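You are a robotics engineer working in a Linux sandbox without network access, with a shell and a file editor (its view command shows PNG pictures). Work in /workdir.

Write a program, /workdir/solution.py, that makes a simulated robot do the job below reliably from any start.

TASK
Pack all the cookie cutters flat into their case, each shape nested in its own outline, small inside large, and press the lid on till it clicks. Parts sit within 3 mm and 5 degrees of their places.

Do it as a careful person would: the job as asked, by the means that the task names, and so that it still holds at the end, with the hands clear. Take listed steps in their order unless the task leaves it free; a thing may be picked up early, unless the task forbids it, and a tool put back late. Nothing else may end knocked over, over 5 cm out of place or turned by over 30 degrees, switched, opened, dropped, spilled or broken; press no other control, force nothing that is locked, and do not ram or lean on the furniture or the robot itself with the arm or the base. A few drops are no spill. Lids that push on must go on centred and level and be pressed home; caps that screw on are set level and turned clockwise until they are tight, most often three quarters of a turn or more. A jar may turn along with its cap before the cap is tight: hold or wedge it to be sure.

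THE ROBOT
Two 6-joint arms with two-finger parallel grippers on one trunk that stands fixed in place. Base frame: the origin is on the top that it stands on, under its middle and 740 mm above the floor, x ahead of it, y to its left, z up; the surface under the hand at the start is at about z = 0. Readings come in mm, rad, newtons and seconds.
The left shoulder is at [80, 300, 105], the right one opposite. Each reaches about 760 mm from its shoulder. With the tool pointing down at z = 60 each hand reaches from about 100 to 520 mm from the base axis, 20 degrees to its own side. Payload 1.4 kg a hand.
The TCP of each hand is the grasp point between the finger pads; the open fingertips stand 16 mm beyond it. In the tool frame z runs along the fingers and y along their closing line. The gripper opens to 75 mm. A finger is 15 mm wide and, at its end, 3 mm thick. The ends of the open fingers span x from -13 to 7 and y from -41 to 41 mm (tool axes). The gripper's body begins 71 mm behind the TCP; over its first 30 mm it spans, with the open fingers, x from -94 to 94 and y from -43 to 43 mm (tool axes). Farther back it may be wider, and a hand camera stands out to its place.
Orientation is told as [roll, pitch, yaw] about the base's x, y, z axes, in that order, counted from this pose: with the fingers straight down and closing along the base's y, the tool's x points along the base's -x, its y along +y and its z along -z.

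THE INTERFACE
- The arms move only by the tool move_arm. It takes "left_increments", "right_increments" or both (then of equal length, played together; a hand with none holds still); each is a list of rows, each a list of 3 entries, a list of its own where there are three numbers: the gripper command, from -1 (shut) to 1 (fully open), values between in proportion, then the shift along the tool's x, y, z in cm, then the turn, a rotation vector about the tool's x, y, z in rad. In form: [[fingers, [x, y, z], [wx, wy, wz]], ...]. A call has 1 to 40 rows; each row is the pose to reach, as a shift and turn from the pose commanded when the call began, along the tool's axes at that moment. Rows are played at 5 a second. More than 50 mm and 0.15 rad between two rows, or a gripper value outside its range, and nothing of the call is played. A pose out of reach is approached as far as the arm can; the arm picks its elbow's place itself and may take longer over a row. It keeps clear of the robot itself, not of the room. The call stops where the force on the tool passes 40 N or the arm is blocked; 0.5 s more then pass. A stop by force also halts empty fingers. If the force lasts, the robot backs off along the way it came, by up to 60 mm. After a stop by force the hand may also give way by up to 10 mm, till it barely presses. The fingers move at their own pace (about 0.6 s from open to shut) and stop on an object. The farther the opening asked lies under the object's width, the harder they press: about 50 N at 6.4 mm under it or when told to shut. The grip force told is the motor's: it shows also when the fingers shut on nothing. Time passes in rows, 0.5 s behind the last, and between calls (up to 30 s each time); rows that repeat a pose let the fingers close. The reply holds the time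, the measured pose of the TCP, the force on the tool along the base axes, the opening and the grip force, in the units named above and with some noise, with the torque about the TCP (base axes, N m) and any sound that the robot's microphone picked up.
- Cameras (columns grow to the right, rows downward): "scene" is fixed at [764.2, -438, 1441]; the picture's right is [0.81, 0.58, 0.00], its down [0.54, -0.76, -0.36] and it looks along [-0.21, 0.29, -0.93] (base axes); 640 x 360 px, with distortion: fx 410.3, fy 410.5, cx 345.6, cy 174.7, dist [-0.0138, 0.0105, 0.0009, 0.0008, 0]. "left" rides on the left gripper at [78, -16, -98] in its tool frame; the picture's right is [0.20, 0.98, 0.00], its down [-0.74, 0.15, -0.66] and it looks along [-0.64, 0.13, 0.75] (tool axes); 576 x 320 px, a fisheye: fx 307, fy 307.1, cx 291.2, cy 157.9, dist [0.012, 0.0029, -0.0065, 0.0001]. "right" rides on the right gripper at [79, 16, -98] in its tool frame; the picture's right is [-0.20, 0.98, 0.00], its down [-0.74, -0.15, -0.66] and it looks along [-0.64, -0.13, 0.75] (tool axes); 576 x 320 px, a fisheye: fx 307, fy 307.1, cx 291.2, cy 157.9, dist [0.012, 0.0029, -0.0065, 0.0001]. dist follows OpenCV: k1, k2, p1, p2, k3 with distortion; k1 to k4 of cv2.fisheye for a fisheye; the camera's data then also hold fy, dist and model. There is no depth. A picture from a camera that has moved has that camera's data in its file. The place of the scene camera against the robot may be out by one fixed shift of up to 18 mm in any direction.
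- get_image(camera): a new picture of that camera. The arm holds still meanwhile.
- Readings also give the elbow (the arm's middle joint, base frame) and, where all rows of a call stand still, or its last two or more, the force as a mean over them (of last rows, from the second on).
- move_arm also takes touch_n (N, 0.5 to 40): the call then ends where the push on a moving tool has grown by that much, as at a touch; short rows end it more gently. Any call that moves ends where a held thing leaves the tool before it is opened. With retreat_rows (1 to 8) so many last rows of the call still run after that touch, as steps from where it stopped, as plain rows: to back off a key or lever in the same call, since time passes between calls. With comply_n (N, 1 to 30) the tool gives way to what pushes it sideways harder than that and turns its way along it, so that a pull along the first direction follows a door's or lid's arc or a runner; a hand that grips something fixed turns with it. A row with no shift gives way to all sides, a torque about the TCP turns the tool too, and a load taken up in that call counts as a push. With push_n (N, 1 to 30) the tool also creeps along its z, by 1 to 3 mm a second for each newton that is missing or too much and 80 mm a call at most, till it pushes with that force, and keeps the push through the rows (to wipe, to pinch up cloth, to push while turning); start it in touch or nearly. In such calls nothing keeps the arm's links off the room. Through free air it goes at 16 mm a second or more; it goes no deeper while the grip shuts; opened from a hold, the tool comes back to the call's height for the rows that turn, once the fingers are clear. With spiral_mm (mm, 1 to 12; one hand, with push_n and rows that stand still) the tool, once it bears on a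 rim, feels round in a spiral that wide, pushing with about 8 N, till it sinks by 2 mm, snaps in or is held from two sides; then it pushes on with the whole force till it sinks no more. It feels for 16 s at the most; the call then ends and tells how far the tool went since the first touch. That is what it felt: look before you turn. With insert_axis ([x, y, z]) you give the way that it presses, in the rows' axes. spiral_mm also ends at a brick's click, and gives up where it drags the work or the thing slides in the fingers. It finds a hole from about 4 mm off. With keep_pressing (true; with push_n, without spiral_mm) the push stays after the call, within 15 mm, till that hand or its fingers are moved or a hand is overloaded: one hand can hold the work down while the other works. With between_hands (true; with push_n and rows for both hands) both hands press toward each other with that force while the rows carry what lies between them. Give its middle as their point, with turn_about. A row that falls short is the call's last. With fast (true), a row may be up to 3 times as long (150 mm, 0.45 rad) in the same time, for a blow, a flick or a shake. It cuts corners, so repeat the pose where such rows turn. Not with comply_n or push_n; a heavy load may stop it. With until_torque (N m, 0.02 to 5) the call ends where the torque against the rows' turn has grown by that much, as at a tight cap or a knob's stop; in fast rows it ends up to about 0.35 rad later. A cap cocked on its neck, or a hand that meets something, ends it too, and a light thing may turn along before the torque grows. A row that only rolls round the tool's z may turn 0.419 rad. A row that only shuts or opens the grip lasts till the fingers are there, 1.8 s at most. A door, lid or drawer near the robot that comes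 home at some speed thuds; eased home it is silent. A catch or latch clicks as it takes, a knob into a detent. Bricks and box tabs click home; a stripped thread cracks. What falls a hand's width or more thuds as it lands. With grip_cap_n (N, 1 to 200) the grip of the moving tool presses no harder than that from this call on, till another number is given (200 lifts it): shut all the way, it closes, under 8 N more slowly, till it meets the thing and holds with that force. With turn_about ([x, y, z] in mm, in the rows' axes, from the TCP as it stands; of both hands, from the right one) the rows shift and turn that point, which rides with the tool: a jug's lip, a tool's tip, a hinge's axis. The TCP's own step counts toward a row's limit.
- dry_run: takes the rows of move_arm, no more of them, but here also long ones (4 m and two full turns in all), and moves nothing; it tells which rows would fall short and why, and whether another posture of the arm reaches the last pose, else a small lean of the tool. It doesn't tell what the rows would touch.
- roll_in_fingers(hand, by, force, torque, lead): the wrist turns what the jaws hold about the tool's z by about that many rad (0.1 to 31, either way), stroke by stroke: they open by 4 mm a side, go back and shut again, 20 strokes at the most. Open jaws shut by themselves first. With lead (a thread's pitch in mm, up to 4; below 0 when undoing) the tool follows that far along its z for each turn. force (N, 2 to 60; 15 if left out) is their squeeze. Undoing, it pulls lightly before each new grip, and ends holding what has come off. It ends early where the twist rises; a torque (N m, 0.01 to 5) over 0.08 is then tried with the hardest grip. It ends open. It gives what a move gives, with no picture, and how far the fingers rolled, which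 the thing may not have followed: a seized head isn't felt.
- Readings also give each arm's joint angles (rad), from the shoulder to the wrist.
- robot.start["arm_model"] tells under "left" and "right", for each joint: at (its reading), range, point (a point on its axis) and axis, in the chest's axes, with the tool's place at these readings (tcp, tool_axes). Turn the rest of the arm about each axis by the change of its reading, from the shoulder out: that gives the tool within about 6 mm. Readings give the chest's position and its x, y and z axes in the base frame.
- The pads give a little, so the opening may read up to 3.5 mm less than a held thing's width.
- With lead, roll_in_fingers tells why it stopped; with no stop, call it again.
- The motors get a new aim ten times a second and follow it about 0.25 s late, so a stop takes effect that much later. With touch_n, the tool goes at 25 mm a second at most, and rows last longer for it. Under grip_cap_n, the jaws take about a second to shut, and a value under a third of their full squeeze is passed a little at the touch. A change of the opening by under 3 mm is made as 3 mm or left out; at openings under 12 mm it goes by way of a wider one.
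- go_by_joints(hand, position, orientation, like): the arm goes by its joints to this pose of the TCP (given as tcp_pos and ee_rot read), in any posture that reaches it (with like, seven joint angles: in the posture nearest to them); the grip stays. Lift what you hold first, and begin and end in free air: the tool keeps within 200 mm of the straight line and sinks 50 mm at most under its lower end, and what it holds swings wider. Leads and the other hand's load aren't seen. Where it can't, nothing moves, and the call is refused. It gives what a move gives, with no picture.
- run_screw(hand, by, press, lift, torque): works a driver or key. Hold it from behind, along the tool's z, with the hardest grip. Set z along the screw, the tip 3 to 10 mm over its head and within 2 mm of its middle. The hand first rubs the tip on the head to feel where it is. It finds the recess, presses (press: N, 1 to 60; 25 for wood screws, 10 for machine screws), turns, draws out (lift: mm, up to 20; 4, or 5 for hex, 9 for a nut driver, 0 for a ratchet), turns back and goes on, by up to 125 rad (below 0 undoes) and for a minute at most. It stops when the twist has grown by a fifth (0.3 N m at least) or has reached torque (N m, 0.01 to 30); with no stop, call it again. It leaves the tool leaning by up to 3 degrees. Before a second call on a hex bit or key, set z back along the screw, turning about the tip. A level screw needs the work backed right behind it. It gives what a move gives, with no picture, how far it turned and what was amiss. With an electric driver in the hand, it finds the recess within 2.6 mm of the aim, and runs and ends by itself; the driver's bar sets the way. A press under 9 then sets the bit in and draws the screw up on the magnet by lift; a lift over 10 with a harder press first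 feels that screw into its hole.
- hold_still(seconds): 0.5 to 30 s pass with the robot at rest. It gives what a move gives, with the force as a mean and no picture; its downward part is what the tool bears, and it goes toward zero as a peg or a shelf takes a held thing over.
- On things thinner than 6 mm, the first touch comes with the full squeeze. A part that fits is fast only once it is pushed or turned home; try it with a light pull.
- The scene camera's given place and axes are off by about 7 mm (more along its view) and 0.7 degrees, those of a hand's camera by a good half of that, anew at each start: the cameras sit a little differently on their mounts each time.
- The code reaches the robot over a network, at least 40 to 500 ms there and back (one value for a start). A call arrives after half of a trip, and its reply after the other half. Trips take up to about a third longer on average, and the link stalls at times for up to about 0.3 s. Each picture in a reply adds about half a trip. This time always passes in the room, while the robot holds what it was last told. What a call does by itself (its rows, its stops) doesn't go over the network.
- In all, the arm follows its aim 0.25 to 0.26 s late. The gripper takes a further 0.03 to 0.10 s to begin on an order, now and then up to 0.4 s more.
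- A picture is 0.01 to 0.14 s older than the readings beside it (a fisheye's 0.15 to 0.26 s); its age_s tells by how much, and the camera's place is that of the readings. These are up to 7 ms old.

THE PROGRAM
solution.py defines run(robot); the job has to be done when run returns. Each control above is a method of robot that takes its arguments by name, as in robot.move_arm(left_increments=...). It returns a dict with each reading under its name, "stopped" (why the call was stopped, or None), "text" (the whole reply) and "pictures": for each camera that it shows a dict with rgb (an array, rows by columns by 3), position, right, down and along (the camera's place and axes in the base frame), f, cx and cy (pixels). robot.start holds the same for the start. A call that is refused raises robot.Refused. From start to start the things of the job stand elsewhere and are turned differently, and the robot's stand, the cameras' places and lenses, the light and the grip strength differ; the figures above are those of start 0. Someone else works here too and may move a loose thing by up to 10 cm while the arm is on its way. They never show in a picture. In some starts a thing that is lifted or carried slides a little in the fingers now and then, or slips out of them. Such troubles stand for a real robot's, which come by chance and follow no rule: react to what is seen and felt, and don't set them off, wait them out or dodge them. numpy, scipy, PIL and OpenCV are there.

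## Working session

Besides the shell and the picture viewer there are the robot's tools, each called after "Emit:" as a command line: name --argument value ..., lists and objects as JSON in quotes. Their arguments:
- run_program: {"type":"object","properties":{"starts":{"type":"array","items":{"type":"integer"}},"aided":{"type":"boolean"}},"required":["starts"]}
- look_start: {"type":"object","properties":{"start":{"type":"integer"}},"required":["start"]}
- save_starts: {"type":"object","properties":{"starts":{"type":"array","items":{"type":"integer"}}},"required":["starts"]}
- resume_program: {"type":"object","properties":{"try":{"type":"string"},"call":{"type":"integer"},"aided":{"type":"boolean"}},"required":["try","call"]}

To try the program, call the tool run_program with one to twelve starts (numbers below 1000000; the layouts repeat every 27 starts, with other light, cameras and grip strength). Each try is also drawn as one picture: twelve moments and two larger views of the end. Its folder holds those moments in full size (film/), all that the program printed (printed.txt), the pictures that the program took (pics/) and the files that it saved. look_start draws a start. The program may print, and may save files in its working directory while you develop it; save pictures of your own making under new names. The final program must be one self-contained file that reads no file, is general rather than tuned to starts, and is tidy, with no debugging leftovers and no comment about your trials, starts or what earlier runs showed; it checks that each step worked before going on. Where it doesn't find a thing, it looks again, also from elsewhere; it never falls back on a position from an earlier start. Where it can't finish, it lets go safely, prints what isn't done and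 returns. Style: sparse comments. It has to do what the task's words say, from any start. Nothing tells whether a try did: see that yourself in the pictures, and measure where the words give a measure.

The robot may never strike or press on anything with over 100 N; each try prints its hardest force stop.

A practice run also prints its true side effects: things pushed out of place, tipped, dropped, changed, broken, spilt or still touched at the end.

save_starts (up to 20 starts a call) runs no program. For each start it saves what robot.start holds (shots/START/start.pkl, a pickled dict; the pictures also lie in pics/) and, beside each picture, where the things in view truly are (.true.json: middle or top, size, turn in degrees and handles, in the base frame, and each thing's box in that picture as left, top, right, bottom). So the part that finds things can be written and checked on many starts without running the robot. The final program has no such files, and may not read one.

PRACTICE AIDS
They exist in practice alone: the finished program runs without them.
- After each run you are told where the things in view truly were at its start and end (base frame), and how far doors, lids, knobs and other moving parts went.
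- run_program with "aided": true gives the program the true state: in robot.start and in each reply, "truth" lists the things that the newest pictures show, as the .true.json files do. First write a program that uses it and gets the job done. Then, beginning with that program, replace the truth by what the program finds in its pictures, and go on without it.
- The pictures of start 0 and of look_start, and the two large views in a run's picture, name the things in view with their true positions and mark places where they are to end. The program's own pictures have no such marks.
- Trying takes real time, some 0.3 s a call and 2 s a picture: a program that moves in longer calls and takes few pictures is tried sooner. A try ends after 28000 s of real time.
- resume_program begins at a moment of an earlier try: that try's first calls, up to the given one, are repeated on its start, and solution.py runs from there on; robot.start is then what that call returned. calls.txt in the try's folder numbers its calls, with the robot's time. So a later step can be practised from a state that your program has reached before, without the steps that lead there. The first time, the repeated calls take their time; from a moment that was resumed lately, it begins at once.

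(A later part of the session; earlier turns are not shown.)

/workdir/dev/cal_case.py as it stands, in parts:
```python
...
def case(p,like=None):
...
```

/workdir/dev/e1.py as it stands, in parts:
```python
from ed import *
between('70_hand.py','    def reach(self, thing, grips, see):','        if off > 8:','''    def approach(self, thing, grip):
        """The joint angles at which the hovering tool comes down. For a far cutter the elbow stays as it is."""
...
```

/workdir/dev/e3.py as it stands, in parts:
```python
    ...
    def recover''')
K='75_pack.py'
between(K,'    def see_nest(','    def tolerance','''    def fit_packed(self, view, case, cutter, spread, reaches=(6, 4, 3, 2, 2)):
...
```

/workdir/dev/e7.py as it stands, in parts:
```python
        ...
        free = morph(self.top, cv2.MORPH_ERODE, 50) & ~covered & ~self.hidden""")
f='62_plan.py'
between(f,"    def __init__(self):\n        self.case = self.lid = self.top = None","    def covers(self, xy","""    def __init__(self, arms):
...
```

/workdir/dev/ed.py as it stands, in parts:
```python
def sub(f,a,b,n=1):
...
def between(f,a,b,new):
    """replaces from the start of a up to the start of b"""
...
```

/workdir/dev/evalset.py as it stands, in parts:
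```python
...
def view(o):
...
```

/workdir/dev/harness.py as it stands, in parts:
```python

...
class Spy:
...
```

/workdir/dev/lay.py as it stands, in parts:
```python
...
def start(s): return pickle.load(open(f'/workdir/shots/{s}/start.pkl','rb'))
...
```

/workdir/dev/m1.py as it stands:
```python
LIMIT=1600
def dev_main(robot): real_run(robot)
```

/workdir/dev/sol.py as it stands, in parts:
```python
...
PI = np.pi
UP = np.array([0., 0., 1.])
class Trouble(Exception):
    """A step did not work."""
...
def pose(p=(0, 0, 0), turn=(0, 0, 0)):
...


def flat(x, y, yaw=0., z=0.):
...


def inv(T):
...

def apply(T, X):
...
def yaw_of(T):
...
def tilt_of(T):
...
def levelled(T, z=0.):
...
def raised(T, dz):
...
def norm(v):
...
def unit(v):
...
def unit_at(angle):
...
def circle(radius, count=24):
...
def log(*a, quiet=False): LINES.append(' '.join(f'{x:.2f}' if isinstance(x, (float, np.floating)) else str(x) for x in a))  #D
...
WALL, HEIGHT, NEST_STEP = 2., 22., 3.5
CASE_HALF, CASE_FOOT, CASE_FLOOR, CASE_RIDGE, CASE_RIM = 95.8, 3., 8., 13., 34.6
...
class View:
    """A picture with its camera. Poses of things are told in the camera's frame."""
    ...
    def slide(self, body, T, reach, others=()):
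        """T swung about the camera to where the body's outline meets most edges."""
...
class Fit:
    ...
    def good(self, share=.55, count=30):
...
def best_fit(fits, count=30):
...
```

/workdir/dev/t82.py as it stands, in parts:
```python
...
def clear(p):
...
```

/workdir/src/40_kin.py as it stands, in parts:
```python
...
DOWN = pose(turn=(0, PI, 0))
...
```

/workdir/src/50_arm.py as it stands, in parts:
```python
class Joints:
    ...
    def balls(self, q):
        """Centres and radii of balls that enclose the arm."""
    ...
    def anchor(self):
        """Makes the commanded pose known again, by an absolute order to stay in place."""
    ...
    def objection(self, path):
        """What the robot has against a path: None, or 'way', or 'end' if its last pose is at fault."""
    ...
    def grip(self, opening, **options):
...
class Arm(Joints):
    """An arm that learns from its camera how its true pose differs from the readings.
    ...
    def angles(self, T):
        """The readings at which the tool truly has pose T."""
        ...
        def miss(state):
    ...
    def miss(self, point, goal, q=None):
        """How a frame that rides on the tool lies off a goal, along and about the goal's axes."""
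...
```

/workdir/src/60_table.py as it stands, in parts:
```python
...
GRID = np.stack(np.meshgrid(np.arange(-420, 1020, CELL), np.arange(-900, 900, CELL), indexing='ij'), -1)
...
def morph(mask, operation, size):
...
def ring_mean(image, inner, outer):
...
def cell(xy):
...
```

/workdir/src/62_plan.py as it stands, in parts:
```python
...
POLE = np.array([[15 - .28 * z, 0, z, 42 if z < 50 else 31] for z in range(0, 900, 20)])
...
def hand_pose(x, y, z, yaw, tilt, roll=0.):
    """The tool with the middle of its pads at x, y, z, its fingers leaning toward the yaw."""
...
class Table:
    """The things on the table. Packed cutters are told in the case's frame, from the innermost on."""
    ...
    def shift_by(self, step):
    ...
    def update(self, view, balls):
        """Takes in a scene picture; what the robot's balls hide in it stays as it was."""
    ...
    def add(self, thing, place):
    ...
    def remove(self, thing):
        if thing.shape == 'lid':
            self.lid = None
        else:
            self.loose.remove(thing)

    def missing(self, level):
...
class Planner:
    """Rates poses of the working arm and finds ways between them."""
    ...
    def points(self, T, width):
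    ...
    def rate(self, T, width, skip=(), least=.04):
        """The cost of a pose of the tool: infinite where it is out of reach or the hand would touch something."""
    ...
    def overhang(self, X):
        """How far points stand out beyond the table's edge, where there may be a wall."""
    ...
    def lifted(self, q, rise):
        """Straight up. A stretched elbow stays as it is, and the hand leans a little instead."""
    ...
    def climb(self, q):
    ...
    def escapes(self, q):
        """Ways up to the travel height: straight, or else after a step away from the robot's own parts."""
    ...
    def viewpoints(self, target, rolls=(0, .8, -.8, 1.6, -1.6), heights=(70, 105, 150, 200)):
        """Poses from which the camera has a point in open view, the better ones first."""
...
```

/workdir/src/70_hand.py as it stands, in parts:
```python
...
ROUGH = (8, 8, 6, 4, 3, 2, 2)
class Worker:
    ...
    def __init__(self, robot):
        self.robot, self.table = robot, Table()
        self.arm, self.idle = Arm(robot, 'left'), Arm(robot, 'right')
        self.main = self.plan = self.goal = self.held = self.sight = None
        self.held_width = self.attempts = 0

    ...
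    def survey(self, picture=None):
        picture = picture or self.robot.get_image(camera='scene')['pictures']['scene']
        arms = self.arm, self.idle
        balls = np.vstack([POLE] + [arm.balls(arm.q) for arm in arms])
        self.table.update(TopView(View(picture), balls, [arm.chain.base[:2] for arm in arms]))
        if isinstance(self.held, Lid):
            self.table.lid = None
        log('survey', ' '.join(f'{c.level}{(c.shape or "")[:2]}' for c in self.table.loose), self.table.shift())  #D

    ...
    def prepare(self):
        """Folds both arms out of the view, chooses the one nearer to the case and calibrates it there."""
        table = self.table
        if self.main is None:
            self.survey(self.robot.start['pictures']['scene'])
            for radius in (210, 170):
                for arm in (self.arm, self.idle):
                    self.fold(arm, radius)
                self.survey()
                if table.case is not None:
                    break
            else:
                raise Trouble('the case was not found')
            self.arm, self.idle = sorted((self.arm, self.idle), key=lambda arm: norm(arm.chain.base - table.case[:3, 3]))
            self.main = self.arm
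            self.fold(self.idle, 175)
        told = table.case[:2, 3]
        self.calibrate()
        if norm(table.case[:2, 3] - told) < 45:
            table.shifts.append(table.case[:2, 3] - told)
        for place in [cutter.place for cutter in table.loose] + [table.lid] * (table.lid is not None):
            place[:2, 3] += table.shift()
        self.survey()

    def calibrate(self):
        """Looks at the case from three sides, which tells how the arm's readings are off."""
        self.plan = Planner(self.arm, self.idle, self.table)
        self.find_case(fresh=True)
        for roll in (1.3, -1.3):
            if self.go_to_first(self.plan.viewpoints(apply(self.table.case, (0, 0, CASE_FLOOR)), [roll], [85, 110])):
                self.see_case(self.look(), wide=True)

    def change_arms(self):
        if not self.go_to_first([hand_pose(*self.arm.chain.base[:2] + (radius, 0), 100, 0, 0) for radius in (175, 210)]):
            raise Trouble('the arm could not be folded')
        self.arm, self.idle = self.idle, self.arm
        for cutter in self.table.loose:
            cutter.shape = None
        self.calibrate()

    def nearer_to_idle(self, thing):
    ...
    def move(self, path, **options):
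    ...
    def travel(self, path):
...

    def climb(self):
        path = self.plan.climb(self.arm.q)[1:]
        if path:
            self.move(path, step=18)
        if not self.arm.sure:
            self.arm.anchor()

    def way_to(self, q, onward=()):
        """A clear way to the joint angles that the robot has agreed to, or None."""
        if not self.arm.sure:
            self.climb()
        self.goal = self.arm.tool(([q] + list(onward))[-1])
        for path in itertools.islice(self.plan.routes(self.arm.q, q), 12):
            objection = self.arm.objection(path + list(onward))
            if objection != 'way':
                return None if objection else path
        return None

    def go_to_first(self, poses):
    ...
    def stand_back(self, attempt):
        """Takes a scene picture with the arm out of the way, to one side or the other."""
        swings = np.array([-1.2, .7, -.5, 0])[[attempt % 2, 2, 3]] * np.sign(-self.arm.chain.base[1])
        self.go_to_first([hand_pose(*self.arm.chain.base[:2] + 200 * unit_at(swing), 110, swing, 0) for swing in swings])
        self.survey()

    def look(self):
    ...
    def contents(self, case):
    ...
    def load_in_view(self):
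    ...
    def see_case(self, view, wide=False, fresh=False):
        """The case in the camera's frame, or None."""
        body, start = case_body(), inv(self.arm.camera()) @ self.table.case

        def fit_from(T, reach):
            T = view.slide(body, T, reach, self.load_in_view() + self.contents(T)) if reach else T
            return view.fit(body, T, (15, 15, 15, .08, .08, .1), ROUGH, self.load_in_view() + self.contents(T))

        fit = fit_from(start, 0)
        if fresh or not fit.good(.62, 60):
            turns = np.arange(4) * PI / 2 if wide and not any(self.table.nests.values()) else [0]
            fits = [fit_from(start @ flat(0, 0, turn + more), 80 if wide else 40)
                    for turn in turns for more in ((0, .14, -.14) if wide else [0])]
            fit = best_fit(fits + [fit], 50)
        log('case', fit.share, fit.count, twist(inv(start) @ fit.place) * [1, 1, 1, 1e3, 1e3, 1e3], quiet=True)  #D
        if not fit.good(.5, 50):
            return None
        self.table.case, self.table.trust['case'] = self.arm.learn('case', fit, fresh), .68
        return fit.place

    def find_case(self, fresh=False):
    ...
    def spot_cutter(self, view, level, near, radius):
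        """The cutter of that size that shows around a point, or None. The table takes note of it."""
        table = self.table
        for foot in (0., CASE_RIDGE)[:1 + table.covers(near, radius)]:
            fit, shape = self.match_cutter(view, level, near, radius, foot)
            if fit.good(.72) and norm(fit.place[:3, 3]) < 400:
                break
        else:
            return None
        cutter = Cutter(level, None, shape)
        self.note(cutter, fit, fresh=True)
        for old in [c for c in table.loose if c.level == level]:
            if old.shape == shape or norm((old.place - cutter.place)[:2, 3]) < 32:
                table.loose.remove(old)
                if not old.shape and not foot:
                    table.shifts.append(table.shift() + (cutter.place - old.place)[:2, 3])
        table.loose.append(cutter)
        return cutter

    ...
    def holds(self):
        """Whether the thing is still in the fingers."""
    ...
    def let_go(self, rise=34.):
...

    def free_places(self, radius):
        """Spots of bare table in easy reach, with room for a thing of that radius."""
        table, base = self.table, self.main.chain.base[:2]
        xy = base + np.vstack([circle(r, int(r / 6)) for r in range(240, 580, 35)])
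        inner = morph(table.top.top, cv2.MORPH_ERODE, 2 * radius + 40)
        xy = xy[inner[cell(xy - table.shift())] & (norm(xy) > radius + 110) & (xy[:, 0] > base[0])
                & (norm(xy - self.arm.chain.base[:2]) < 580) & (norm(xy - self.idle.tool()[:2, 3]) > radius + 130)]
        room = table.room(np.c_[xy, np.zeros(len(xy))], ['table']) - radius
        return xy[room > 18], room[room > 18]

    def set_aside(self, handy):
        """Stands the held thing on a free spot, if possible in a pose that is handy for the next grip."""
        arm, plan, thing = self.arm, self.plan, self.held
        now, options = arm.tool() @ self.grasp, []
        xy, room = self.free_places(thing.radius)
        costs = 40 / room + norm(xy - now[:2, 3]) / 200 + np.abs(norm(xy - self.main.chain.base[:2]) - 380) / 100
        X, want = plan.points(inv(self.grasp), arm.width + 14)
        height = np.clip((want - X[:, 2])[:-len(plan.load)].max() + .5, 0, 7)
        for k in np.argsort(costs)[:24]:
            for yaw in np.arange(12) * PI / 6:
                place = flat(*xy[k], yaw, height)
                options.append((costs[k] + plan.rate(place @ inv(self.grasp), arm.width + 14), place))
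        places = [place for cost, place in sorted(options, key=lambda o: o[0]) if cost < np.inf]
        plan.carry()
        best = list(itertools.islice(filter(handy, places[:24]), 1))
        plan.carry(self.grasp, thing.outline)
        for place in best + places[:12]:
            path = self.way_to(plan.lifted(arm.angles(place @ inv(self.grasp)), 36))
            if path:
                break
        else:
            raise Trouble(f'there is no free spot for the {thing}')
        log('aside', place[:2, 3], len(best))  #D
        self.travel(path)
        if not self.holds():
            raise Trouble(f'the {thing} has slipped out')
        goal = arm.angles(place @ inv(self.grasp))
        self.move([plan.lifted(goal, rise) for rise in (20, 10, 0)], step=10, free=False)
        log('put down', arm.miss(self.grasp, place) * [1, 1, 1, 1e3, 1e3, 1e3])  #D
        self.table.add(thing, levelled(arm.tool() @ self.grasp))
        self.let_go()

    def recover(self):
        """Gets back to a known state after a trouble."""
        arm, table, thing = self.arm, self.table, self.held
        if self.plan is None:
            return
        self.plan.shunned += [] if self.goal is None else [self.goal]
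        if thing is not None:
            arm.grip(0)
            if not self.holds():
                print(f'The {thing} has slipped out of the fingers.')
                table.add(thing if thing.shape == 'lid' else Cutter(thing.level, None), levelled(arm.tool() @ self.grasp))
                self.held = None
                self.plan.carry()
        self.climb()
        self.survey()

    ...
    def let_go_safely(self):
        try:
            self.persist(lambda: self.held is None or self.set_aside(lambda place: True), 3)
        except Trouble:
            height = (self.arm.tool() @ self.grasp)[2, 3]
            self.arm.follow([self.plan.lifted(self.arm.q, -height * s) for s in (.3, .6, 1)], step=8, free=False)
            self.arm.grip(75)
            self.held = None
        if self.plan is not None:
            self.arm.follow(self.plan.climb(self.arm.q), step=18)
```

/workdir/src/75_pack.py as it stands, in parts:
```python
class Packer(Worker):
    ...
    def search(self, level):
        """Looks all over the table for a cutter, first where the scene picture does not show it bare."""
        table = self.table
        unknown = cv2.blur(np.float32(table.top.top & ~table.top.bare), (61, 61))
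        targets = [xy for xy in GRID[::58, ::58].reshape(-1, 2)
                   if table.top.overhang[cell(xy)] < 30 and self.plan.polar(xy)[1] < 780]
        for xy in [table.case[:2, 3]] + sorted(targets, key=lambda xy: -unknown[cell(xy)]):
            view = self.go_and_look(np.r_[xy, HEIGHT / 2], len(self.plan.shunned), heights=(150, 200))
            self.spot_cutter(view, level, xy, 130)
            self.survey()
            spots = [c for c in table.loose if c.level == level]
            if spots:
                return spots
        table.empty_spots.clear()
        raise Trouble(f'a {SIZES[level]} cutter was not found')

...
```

```bash
cd /workdir && cat src/20_parts.py src/15_log.py; cat dev/tilts.py dev/rp.py dev/lg.sh dev/score.py; ls runs | tail -30
```

```text
# ---------------------------------------------------------------- the parts

WALL, HEIGHT, NEST_STEP = 2., 22., 3.5
CASE_HALF, CASE_FOOT, CASE_FLOOR, CASE_RIDGE, CASE_RIM = 95.8, 3., 8., 13., 34.6
LID_HALF, LID_TOP, KNOB_RADIUS, KNOB_FOOT, KNOB_TOP = 100., 13.5, 16.2, 34., 42.
COLOURS = ('red', 'yellow', 'blue', 'white')
SIZES = ('large', 'medium', 'small', 'tiny')
POCKETS = {'star': (-45., 45.), 'heart': (45., 45.), 'round': (-45., -45.), 'square': (45., -45.)}
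SYMMETRY = {'star': 5, 'heart': 1, 'round': 24, 'square': 4}


def large_outline(shape):
    if shape == 'star':
        return circle(32., 10)[:, ::-1] * [-1, 1] * np.tile([1, .6], 5)[:, None]
    if shape == 'heart':
        a = np.linspace(-PI / 4, 3 * PI / 4, 8)
        lobe = 17.4 * np.c_[np.cos(a), np.sin(a)] + [12.3, 9.75]
        return np.vstack([[0, -27.15], lobe, lobe[-2::-1] * [-1, 1]])
    return circle(30.2) if shape == 'round' else square(25.5)


def outline_of(shape, level):
    return grown(large_outline(shape), -NEST_STEP * level)


def likeness(rgb, colour):
    """How surely pixels are of a colour, from 0 to 1."""
    r, g, b = np.moveaxis(rgb, -1, 0)
    if colour == 'red':
        return ramp((r - g - .7 * np.abs(g - b)) / (r + 15), .2, .36)
    if colour == 'yellow':
        return ramp((np.minimum(g, .95 * r) - b - 2 * np.maximum(g - r, 0)) / (r + 15), .17, .3)
    if colour == 'blue':
        return ramp((b - (r + g) / 2) / (b + 15), .16, .3)
    return ramp((r + b - 1.9 * g) / (g + 15), -.12, 0) * ramp(g, 70, 130)


HUE = {'red': (1, -.6, -.6), 'yellow': (.5, .5, -1.2), 'blue': (-1.2, 0, 1),
       'white': (.5, 0, .5), 'brown': (-.33, -.33, -.33), 'wood': (0, .7, .3)}


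class Body:
    """Upright walls, with sample points on the edges that a picture can show.

    A ring is (outline, wall, foot, top, colour, kind). The top of a 'thin'
    ring shows as one bright band; 'ridge' and 'box' rings show as outlines
    against what lies behind them, a box only on its outside.
    """

    def __init__(self, rings, spacing=2.5):
        rows, walls = [], []

        def along(P):
            e = np.roll(P, -1, 0) - P
            length = norm(e)
            count = np.maximum(1, np.round((length - 1.5) / spacing).astype(int))
            i = np.repeat(np.arange(len(P)), count)
            f = np.concatenate([(np.arange(k) + .5) / k - .5 for k in count])
            t = unit(e)[i]
            p = P[i] + e[i] / 2 + t * (f * np.maximum(length[i] - 1.5, 0))[:, None]
            return p, t, t[:, ::-1] * [1, -1]

        def add(p, z, tangent, face, other, width=0.):
            zero = np.zeros((len(p), 1))
            vectors = [np.c_[v, zero] if v.ndim == 2 else zero + v for v in (tangent, face, other)]
            rows.append(np.c_[p, zero + z, np.hstack(vectors), zero + width, zero + HUE[colour]])

        for outline, wall, foot, top, colour, kind in rings:
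            if kind == 'thin':
                p, t, n = along(grown(outline, -wall / 2))
                add(p, top, t, n, UP, wall)
                self.colour = colour
            for P, side in ((outline, 1), (grown(outline, -wall), -1)):
                walls.append(np.c_[P, np.roll(P, -1, 0) - P, np.tile([foot, top], (len(P), 1))])
                if kind == 'box' and side < 0:
                    continue
                p, t, n = along(P)
                add(p, foot, t, side * n, -UP)
                if kind != 'thin':
                    add(p, top, t, side * n, UP)
                if side > 0:
                    n = unit(np.roll(P, -1, 0) - P)[:, ::-1] * [1, -1]
                    for z in np.arange(foot + 3, top - 3, 3.2):
                        add(P, z, UP, n, np.roll(n, 1, 0))
        rows = np.vstack(rows)
        self.points, self.tangent, self.face, self.other = np.split(rows[:, :12], 4, axis=1)
        self.width, self.hue = rows[:, 12], rows[:, 13:]
        self.start, self.run, self.span = np.split(np.vstack(walls), 3, axis=1)

    def hides(self, eye, X, beyond):
        """Whether a wall cuts the sight lines from eye to X, up to that share of their length."""
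        D, w, e = X - eye, self.start - eye[:2], self.run
        det = np.outer(D[:, 0], e[:, 1]) - np.outer(D[:, 1], e[:, 0]) + 1e-9
        t = (w[:, 0] * e[:, 1] - w[:, 1] * e[:, 0]) / det
        u = (np.outer(D[:, 1], w[:, 0]) - np.outer(D[:, 0], w[:, 1])) / det
        z = eye[2] + t * D[:, 2:]
        return ((u >= 0) & (u <= 1) & (t > 0) & (t < beyond)
                & (z > self.span[:, 0]) & (z < self.span[:, 1])).any(1)

    def visible(self, eye):
        """The samples that show from eye, and the way out of the body across each."""
        V = eye - self.points
        i = np.flatnonzero(((dot(V, self.face) > 0) != (dot(V, self.other) > 0)) | (self.width > 0))
        band, X = self.width[i] > 0, self.points[i]
        out = unit(np.cross(self.tangent[i], V[i]))
        out *= np.sign(dot(out, self.face[i] + self.other[i] * ~band[:, None]))[:, None]
        ok = np.empty(len(i), bool)
        ok[band] = ~self.hides(eye, X[band], .995)
        ok[~band] = ~self.hides(eye, (X + .7 * out)[~band], 2) & ~self.hides(eye, X[~band], .97)
        return i[ok], out[ok]


@functools.lru_cache(None)
def case_body():
    rings = [(grown(large_outline(shape), 5.1) + at, 3.5, CASE_FLOOR, CASE_RIDGE, 'brown', 'ridge')
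             for shape, at in POCKETS.items()]
    return Body(rings + [(square(CASE_HALF), 3., CASE_FOOT, CASE_RIM, 'white', 'box')], 3.5)


class LidBody(Body):
    def hides(self, eye, X, beyond):
        t = (LID_TOP - eye[2]) / (X[:, 2] - eye[2])
        hit = eye + t[:, None] * (X - eye)
        return super().hides(eye, X, beyond) | (t > 0) & (t < min(beyond, .99)) & (np.abs(hit[:, :2]).max(1) < LID_HALF)


@functools.lru_cache(None)
def lid_body():
    return LidBody([(square(LID_HALF), LID_HALF - 1, 0., LID_TOP, 'red', 'box'),
                    (circle(KNOB_RADIUS), KNOB_RADIUS - 1, KNOB_FOOT, KNOB_TOP, 'wood', 'box')], 3.5)


@functools.lru_cache(None)
def cutter_body(shape, level):
    return Body([(outline_of(shape, level), WALL, 0., HEIGHT, COLOURS[level], 'thin')], 2.)


np.set_printoptions(precision=1, suppress=True, linewidth=200)  #D
LINES = []  #D
def log(*a, quiet=False): LINES.append(' '.join(f'{x:.2f}' if isinstance(x, (float, np.floating)) else str(x) for x in a))  #D
import pickle,sys
for run in sys.argv[1:]:
    st,L=pickle.load(open(f'/workdir/runs/{run}/log.pkl','rb')); seen={}
    for n,e in enumerate(L):
        for t in e.get('r',{}).get('truth',[]):
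            if t['tilt']>55 and t['centre'][2]<45: seen.setdefault(t['name'],[n+1,0,t['centre'],t['tilt']])[1]=n+1
    if seen: print(run,seen)
import sys,pickle,numpy as np,cv2
from replay import *
def state(run,n,path=None):
    m=module(path or f'/workdir/runs/{run}/solution.py'); R=Replay(run,n); keep=[]
    init=m.Worker.__init__
    def spy(self,robot): keep.append(self); init(self,robot)
    m.Worker.__init__=spy
    look=m.Arm.look; views=[]
    def l(self,**kw):
        v=look(self,**kw); v.cam=self.camera(); v.n=R.k; views.append(v); del views[:-6]; return v
    m.Arm.look=l
    try: m.real_run(R)
    except R.End: pass
    return m,keep[0],views
def dump(run,n,name,path=None):
    import dill
#!/bin/bash
for r in "$@"; do echo == $r; grep -v '^nudge\|^follow\|^#\|^case\|^held\|^steady\|^again\|^survey\|^at grasp\|^tips\|^  nest\|^line up\|^passed\|^spot\|^  inner\|^tip \|^dry' /workdir/runs/$r/log.txt | sed 's/  */ /g; s/^STOP.*stops so far/STOP/; s/^STOP.*as the arm can:/STOP/' | cut -c1-${W:-150}; done
"""score.py RUN...: true offsets of the cutters (aided runs), last sight of each"""
import pickle,sys,numpy as np
P={'star':(-45,45),'heart':(45,45),'round':(-45,-45),'square':(45,-45)}; S={'star':72,'heart':360,'round':1e-9,'square':90}
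for run in sys.argv[1:]:
    st,L=pickle.load(open(f'/workdir/runs/{run}/log.pkl','rb')); o={}; case=None
    for e in L:
        T={t['name']:t for t in e.get('r',{}).get('truth',[])}
        case=T.get('cookie cutter case',case)
        for n,t in T.items():
            if n.endswith('cutter') and case:
                a=np.radians(case['yaw']); d=np.array(t['centre'][:2])-case['centre'][:2]; sh=n.split()[1]
                d=np.array([[np.cos(a),np.sin(a)],[-np.sin(a),np.cos(a)]])@d-P[sh]
                o[n]=(d,(t['yaw']-case['yaw']+S[sh]/2)%S[sh]-S[sh]/2,t['centre'][2],t['tilt'])
    print(run,'; '.join(f"{n[:2]}{n.split()[1][:2]} {d[0]:.0f},{d[1]:.0f} {y:.0f}d"+(f' z{z} t{t}' if abs(z-19)>1 or t>1 else '') for n,(d,y,z,t) in sorted(o.items(),key=lambda k:k[0].split()[::-1])))
036_start33
036_start38
036_start44
036_start48
036_start57
037_start103
037_start30
037_start33
037_start38
037_start44
037_start49
037_start57
037_start71
037_start75
037_start76
038_start56
038_start57
038_start58
038_start59
038_start60
038_start62
038_start64
038_start65
038_start69
038_start71
038_start75
038_start76
039_start15
039_start5
040_start62
```

```bash
cd /workdir/dev && python3 tilts.py $(cd ../runs; ls -d 02[4-9]_* 03* 04* | while read r; do [ -f $r/log.pkl ] && echo $r; done) 2>&1 | cut -c1-260; ls ../runs | wc -l
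```

```text
024_start56 {'medium star cutter': [1233, 1601, [393.0, -244.0, 32.0], 90]}
024_start60 {'medium round cutter': [1331, 1396, [489.0, -349.0, 12.0], 179]}
027_start30 {'large round cutter': [49, 99, [772.0, -518.0, 25.0], 149]}
027_start48 {'small round cutter': [48, 82, [793.0, -262.0, 19.0], 157]}
027_start76 {'medium star cutter': [40, 40, [814.0, 393.0, 24.0], 56]}
027_start84 {'large round cutter': [46, 46, [793.0, -520.0, 32.0], 64]}
028_start33 {'large round cutter': [83, 83, [802.0, -157.0, 31.0], 59]}
028_start84 {'large round cutter': [102, 102, [790.0, -524.0, 32.0], 63]}
029_start30 {'large round cutter': [46, 46, [780.0, -520.0, 31.0], 60]}
029_start44 {'small round cutter': [46, 65, [804.0, -355.0, 23.0], 90]}
029_start49 {'medium star cutter': [58, 79, [807.0, 377.0, 22.0], 90]}
029_start76 {'medium star cutter': [52, 52, [814.0, 398.0, 24.0], 57]}
030_start103 {'medium star cutter': [58, 80, [812.0, 389.0, 22.0], 90]}
030_start44 {'small round cutter': [44, 74, [821.0, -354.0, 11.0], 180]}
030_start75 {'small round cutter': [41, 105, [762.0, -237.0, 23.0], 90]}
031_start44 {'small round cutter': [5, 8, [788.0, -361.0, 25.0], 125]}
033_start44 {'small round cutter': [8, 8, [794.0, -358.0, 27.0], 57]}
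034_start44 {'small round cutter': [8, 8, [804.0, -360.0, 28.0], 58]}
035_start103 {'medium star cutter': [103, 105, [834.0, 397.0, 24.0], 61]}
035_start44 {'small round cutter': [50, 51, [808.0, -359.0, 30.0], 61]}
035_start71 {'small round cutter': [64, 86, [804.0, -364.0, 24.0], 137]}
035_start75 {'small round cutter': [84, 151, [806.0, -319.0, 11.0], 180]}
036_start103 {'medium star cutter': [54, 75, [809.0, 398.0, 22.0], 90]}
036_start33 {'small round cutter': [288, 349, [733.0, -323.0, 25.0], 57]}
036_start38 {'large square cutter': [49, 122, [749.0, -447.0, 25.0], 90]}
036_start44 {'small round cutter': [48, 164, [809.0, -359.0, 23.0], 90]}
036_start48 {'small round cutter': [149, 152, [781.0, -260.0, 25.0], 57], 'large round cutter': [289, 370, [692.0, -454.0, 31.0], 57]}
036_start57 {'large round cutter': [44, 111, [787.0, -533.0, 30.0], 90], 'small round cutter': [92, 111, [748.0, -379.0, 23.0], 90]}
037_start30 {'large round cutter': [54, 54, [766.0, -516.0, 31.0], 56]}
037_start44 {'small round cutter': [46, 46, [780.0, -358.0, 25.0], 56]}
037_start57 {'large round cutter': [49, 49, [764.0, -516.0, 31.0], 56]}
037_start71 {'small round cutter': [57, 57, [780.0, -358.0, 25.0], 57]}
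038_start57 {'large round cutter': [544, 544, [769.0, -518.0, 31.0], 56]}
038_start59 {'small star cutter': [412, 1601, [287.0, 39.0, 14.0], 90]}
038_start71 {'small round cutter': [240, 240, [783.0, -356.0, 25.0], 57]}
038_start75 {'large round cutter': [694, 695, [215.0, -33.0, 30.0], 91]}
145
```

```bash
cd /workdir/dev && cat > e8.py <<'EOF'
from ed import *
f='70_hand.py'
sub(f,"""        self.robot, self.table = robot, Table()
        self.arm, self.idle = Arm(robot, 'left'), Arm(robot, 'right')
""","""        self.robot, self.arm, self.idle = robot, Arm(robot, 'left'), Arm(robot, 'right')
        self.table = Table((self.arm, self.idle))
""")
between(f,"        arms = self.arm, self.idle\n","        if isinstance(self.held, Lid)","""        self.table.update(View(picture), np.vstack([POLE] + [arm.balls(arm.q) for arm in (self.arm, self.idle)]))
""")
between(f,"        told = table.case[:2, 3]\n","    def change_arms",'''        self.calibrate()

    def calibrate(self):
        """Looks at the case from three sides, which tells how the arm's readings and the scene camera are off."""
        table, told = self.table, self.table.case
        self.plan = Planner(self.arm, self.idle, table)
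        self.find_case(fresh=True)
        for roll in (1.3, -1.3):
            if self.go_to_first(self.plan.viewpoints(apply(table.case, (0, 0, CASE_FLOOR)), [roll], [85, 110])):
                self.see_case(self.look(), wide=True)
        table.trust['case'] = 1
        self.stand_back(0)
        place, share = table.top.case
        if share > .5 and norm((place - told)[:2, 3]) > 35:
            told = place
        log('SHIFT', (table.case - told)[:2, 3], share, (table.case - place)[:2, 3])  #D
        table.shift_by((table.case - told)[:2, 3])
        table.trust['case'] = .68
        self.survey()
        self.stand_back(1)

''')
sub(f,"""        for cutter in self.table.loose:
            cutter.shape = None
        self.calibrate()
""","""        self.calibrate()
""")
between(f,"    def climb(self):","    def way_to",'''    def climb(self):
        """Goes up to the travel height; after a stop, by a way that the robot agrees to."""
        arm = self.arm
        for path in self.plan.escapes(arm.q):
            if arm.sure or not path or not arm.objection(path):
                break
        else:
            path = self.plan.climb(arm.q)
        if path:
            self.move(path, step=18)
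        if not arm.sure:
            arm.anchor()

''')
between(f,"        swings = np.array([-1.2, .7","        self.survey()\n\n    def look",'''        swings = np.linspace(-1.2, 1.2, 9)
        poses = [hand_pose(*self.arm.chain.base[:2] + 200 * unit_at(swing), 110, swing, 0) for swing in swings]
        costs = [3 * self.plan.rate(T, 75) for T in poses] + swings * (-1) ** attempt
        self.go_to_first([poses[k] for k in np.argsort(costs) if costs[k] < np.inf])
''')
between(f,"        def fit_from(T, reach):","        log('case'",'''        def fit_from(T, slide, reaches=ROUGH):
            T = view.slide(body, T, slide, self.load_in_view() + self.contents(T)) if slide else T
            return view.fit(body, T, (15, 15, 15, .08, .08, .1), reaches, self.load_in_view() + self.contents(T))

        fit = fit_from(start, 0)
        if fresh or not fit.good(.62, 60):
            turns = np.arange(4) * PI / 2 if wide and not any(self.table.nests.values()) else [0]
            starts = [start @ flat(0, 0, turn + more) for turn in turns for more in ((0, .14, -.14) if wide else [0])]
            fit = best_fit([fit_from(T, 80 if wide else 40) for T in starts] + [fit], 50)
            if wide and not fit.good(.62, 60):
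                starts = [pose(unit(start[:3, 3]) * farther) @ T for T in starts for farther in (-34, -17, 0, 17, 34)]
                fit = best_fit([fit_from(T, 80, (14, 11) + ROUGH) for T in starts] + [fit], 50)
''')
sub(f,"norm((old.place - cutter.place)[:2, 3]) < 32","norm((old.place - cutter.place)[:2, 3]) < 40")
between(f,"    def free_places","        places = [place for cost",'''    def free_places(self, radius):
        """Spots of bare table in easy reach with room for a thing of that radius, and their costs."""
        table, base = self.table, self.main.chain.base[:2]
        xy = base + np.vstack([circle(r, int(r / 6)) for r in range(240, 580, 35)])
        inner = morph(table.top.top, cv2.MORPH_ERODE, 2 * radius + 40)
        xy = xy[inner[cell(xy)] & (norm(xy) > radius + 110) & (xy[:, 0] > base[0])
                & (norm(xy - self.arm.chain.base[:2]) < 580) & (norm(xy - self.idle.tool()[:2, 3]) > radius + 130)]
        room = table.room(np.c_[xy, np.zeros(len(xy))], ['table']) - radius
        xy, room = xy[room > 18], room[room > 18]
        return xy, 40 / room + 8 * ring_mean(~table.bare, 0, radius + 12)[cell(xy)] + np.abs(norm(xy - base) - 380) / 100

    def lowest_rest(self):
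        """The held thing just over the table: level, or else leaning on its edge so that the hand stays clear."""
        tool, P = inv(self.grasp), self.held.outline
        corners = np.vstack([np.c_[P, np.full(len(P), z)] for z in (0, HEIGHT)])
        for lean in np.arange(0, tilt_of(tool @ DOWN) + .01, .1):
            T = pose(turn=lean * unit(np.cross(UP, tool[:3, 2])))
            T = raised(T, -apply(T, corners)[:, 2].min())
            X, want = self.plan.points(T @ tool, self.arm.width + 14)
            height = (want - X[:, 2])[:-len(P)].max() + .5
            if height < 7:
                break
        return raised(T, max(height, 0))

    def set_aside(self, handy):
        """Stands the held thing on a free spot, if possible in a pose that is handy for the next grip."""
        arm, plan, table, thing = self.arm, self.plan, self.table, self.held
        (xy, costs), rest, options = self.free_places(thing.radius), self.lowest_rest(), []
        costs += norm(xy - arm.tool()[:2, 3]) / 200
        for k in np.argsort(costs)[:24]:
            for yaw in np.arange(12) * PI / 6:
                place = flat(*xy[k], yaw) @ rest
                options.append((costs[k] + plan.rate(place @ inv(self.grasp), arm.width + 14), place))
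''')
sub(f,"best = list(itertools.islice(filter(handy, places[:24]), 1))","best = list(itertools.islice((place for place in places[:24] if handy(levelled(place))), 1))")
sub(f,"""            path = self.way_to(plan.lifted(arm.angles(place @ inv(self.grasp)), 36))
""","""            goal = arm.angles(place @ inv(self.grasp))
            path = self.way_to(plan.lifted(goal, 36), [goal])
""")
between(f,"        log('aside'","    def recover",'''        log('aside', place[:2, 3], len(best), tilt_of(place), place[2, 3])  #D
        self.travel(path)
        if not self.holds():
            raise Trouble(f'the {thing} has slipped out')
        place = flat(*place[:2, 3], yaw_of(place @ inv(rest))) @ self.lowest_rest()
        goal = arm.angles(place @ inv(self.grasp))
        self.move([plan.lifted(goal, rise) for rise in (20, 10, 0)], step=10, free=False)
        log('put down', arm.miss(self.grasp, place) * [1, 1, 1, 1e3, 1e3, 1e3])  #D
        if (arm.tool() @ self.grasp - place)[2, 3] > 9:
            table.bare &= norm(GRID - place[:2, 3]) > 60
            raise Trouble(f'the {thing} does not come down on the table')
        table.add(thing, levelled(arm.tool() @ self.grasp))
        self.let_go()

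''')
sub(f,"""            height = (self.arm.tool() @ self.grasp)[2, 3]
""","""            height = self.table.room(self.plan.points(self.arm.tool(), self.arm.width)[0]).min()
""")
sub('75_pack.py',"table.top.overhang[cell(xy)]","table.overhang[cell(xy)]")
sub('62_plan.py',"            self.loose.remove(thing)\n","            self.loose = [cutter for cutter in self.loose if cutter is not thing]\n")
EOF
PYTHONPATH=. python3 e8.py && cd .. && dev/build.sh dev/harness.py dev/m1.py && echo ok; grep -n "shift()" src/*.py; cat src/40_kin.py | sed -n 1,70p
```

```text
ok
src/62_plan.py:124:        self.shifts = [self.shift() + step]
src/62_plan.py:138:        top = self.top = TopView(view, flat(*self.shift()) @ view.told, balls)
src/70_hand.py:25:        log('survey', ' '.join(f'{c.level}{(c.shape or "")[:2]}' for c in self.table.loose), self.table.shift())  #D
src/70_hand.py:218:                    table.shifts.append(table.shift() + (cutter.place - old.place)[:2, 3])
# ---------------------------------------------------------------- the arms

SHOULDER, UPPER_ARM, FOREARM, FOREARM_BEND, WRIST = 20., 264., 252.2, .2402, 73.9
TCP = np.array([44.1, 0., 166.3])
DOWN = pose(turn=(0, PI, 0))
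BY_BASE, BY_SHOULDER, BY_WRIST = np.eye(6)[[0, 1, 3]]


class Chain:
    """Kinematics of an arm, with the joints of both arms counted like those of the right one."""

    def __init__(self, start, side):
        model = start['arm_model'][side]
        self.base = np.array(start['chest position']) + np.r_[model['point'][0][:2], model['point'][1][2]]
        limits = np.array(model['range'])[[0, 1, 3, 4, 5, 6]] - np.array([0, 0, 0, 0, PI / 2, 0])[:, None]
        if side == 'left':
            limits[0] = -limits[0, ::-1]
        self.low, self.high = limits.T
        self.low[2] = FOREARM_BEND + .1

    def joints(self, q):
        """Places of the elbow, the wrist's first joint and its middle."""
        a = np.array([q[1], q[1] + q[2] - FOREARM_BEND, q[1] + q[2] + q[3]])
        links = np.array([UPPER_ARM, FOREARM, WRIST])
        r = SHOULDER + np.cumsum(links * np.sin(a))
        return self.base + np.c_[r * np.cos(q[0]), r * np.sin(q[0]), np.cumsum(links * np.cos(a))]

    def loads(self, q):
        """Measures of the weight that hangs on the shoulder, the elbow and the wrist."""
        elbow, wrist, hand = norm((self.joints(q) - self.base)[:, :2]) * np.r_[np.sign(q[1] + .08), 1, 1]
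        hand += 55 * np.sin(q[1] + q[2] + q[3])
        return np.array([hand + .8 * wrist + 1.2 * elbow, hand + .8 * wrist - 1.8 * elbow, hand - wrist]) / 1000

    def forward(self, q):
        T = (pose(self.joints(q)[2], (0, 0, q[0])) @ pose(turn=(0, q[1] + q[2] + q[3], 0))
             @ pose(turn=(q[4], 0, 0)) @ pose(turn=(0, 0, q[5])))
        T[:3, 3] += T[:3, :3] @ TCP
        return T

    def inverse(self, T):
        """Joint angles for a pose; the elbow stays just short of straight where it is too far."""
        w = apply(T, -TCP) - self.base
        swing = np.arctan2(w[1], w[0])
        M = flat(0, 0, -swing)[:3, :3] @ T[:3, :3]
        pitch = np.arctan2(M[0, 2], M[2, 2]) % (2 * PI)
        r, z = np.hypot(*w[:2]) - SHOULDER - WRIST * np.sin(pitch), w[2] - WRIST * np.cos(pitch)
        bend = np.arccos(np.clip((r * r + z * z - UPPER_ARM ** 2 - FOREARM ** 2) / (2 * UPPER_ARM * FOREARM), -1, .989))
        lift = np.arctan2(r, z) - np.arctan2(FOREARM * np.sin(bend), UPPER_ARM + FOREARM * np.cos(bend))
        return np.array([swing, lift, bend + FOREARM_BEND, pitch - lift - bend - FOREARM_BEND,
                         -np.arcsin(np.clip(M[1, 2], -1, 1)), np.arctan2(M[1, 0], M[1, 1])])

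    def jacobian(self, q):
        """Shift and turn of the tool, in its own axes, for each joint."""
        back = inv(self.forward(q))
        return np.array([twist(back @ self.forward(q + 1e-5 * e)) for e in np.eye(6)]).T / 1e-5

    def margin(self, q):
        """How far the joints stay from their ends and the elbow from straight."""
        return min((q - self.low).min(), (self.high - q).min(), (q[2] - FOREARM_BEND - .12) / 2)


def read_pose(reply, side):
    T = pose(reply[side + '_tcp_pos'])
    T[:3, :3] = Rotation.from_euler('xyz', reply[side + '_ee_rot']).as_matrix() @ DOWN[:3, :3]
    return T
```

```bash
cd /workdir && grep -h "put down" runs/03[5-8]_*/log.txt runs/024_*/log.txt | sed 's/[][]//g' | awk '{print $5}' | sort -n | awk '{a[NR]=$1} END{print NR; for(i=1;i<=NR;i+=int(NR/15)) printf "%s ", a[i]; print ""; for(i=NR-8;i<=NR;i++) printf "%s ", a[i]}'; echo; cat dev/lay.py | head -20
```

```text
84
-2.4 -1.5 -0.6 -0.4 -0.1 0.2 0.4 0.5 0.7 0.8 0.9 1.1 1.2 1.6 1.8 2.9 4.8 
2.9 3.7 4.2 4.2 4.4 4.8 5.2 6.5 24.9 
from tv import *
import json,glob
def layout(s):
    T={}
    for f in glob.glob(f'/workdir/shots/{s}/pics/*.true.json'):
        for t in json.load(open(f))['things']: T[t['name']]=t
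    return T
def start(s): return pickle.load(open(f'/workdir/shots/{s}/start.pkl','rb'))
if __name__=='__main__':
  st=start(0); c=Chain(st,'right'); print(c.low,c.high); c=Chain(st,'left'); print(c.low,c.high)
  for s in range(27):
    T=layout(s); o=[]
    sg=-1 if s==22 else 1
    for n,t in T.items():
        p=np.array(t['centre'][:2]); r=norm(p-[60,-300*sg]); l=norm(p-[60,300*sg])
        if 'lid' in n or 'case' in n: o.insert(0,f"{n[-4:]} {p} {t['yaw']:.0f} r{r:.0f}")
        elif n.endswith('cutter') and (r>650 or r<170): o.append(f"{n[:-7]} {p} r{r:.0f} l{l:.0f}")
    print(s,len([n for n in T if n.endswith('cutter')]),[n for n in T if 'cutter' not in n],'; '.join(o))
```

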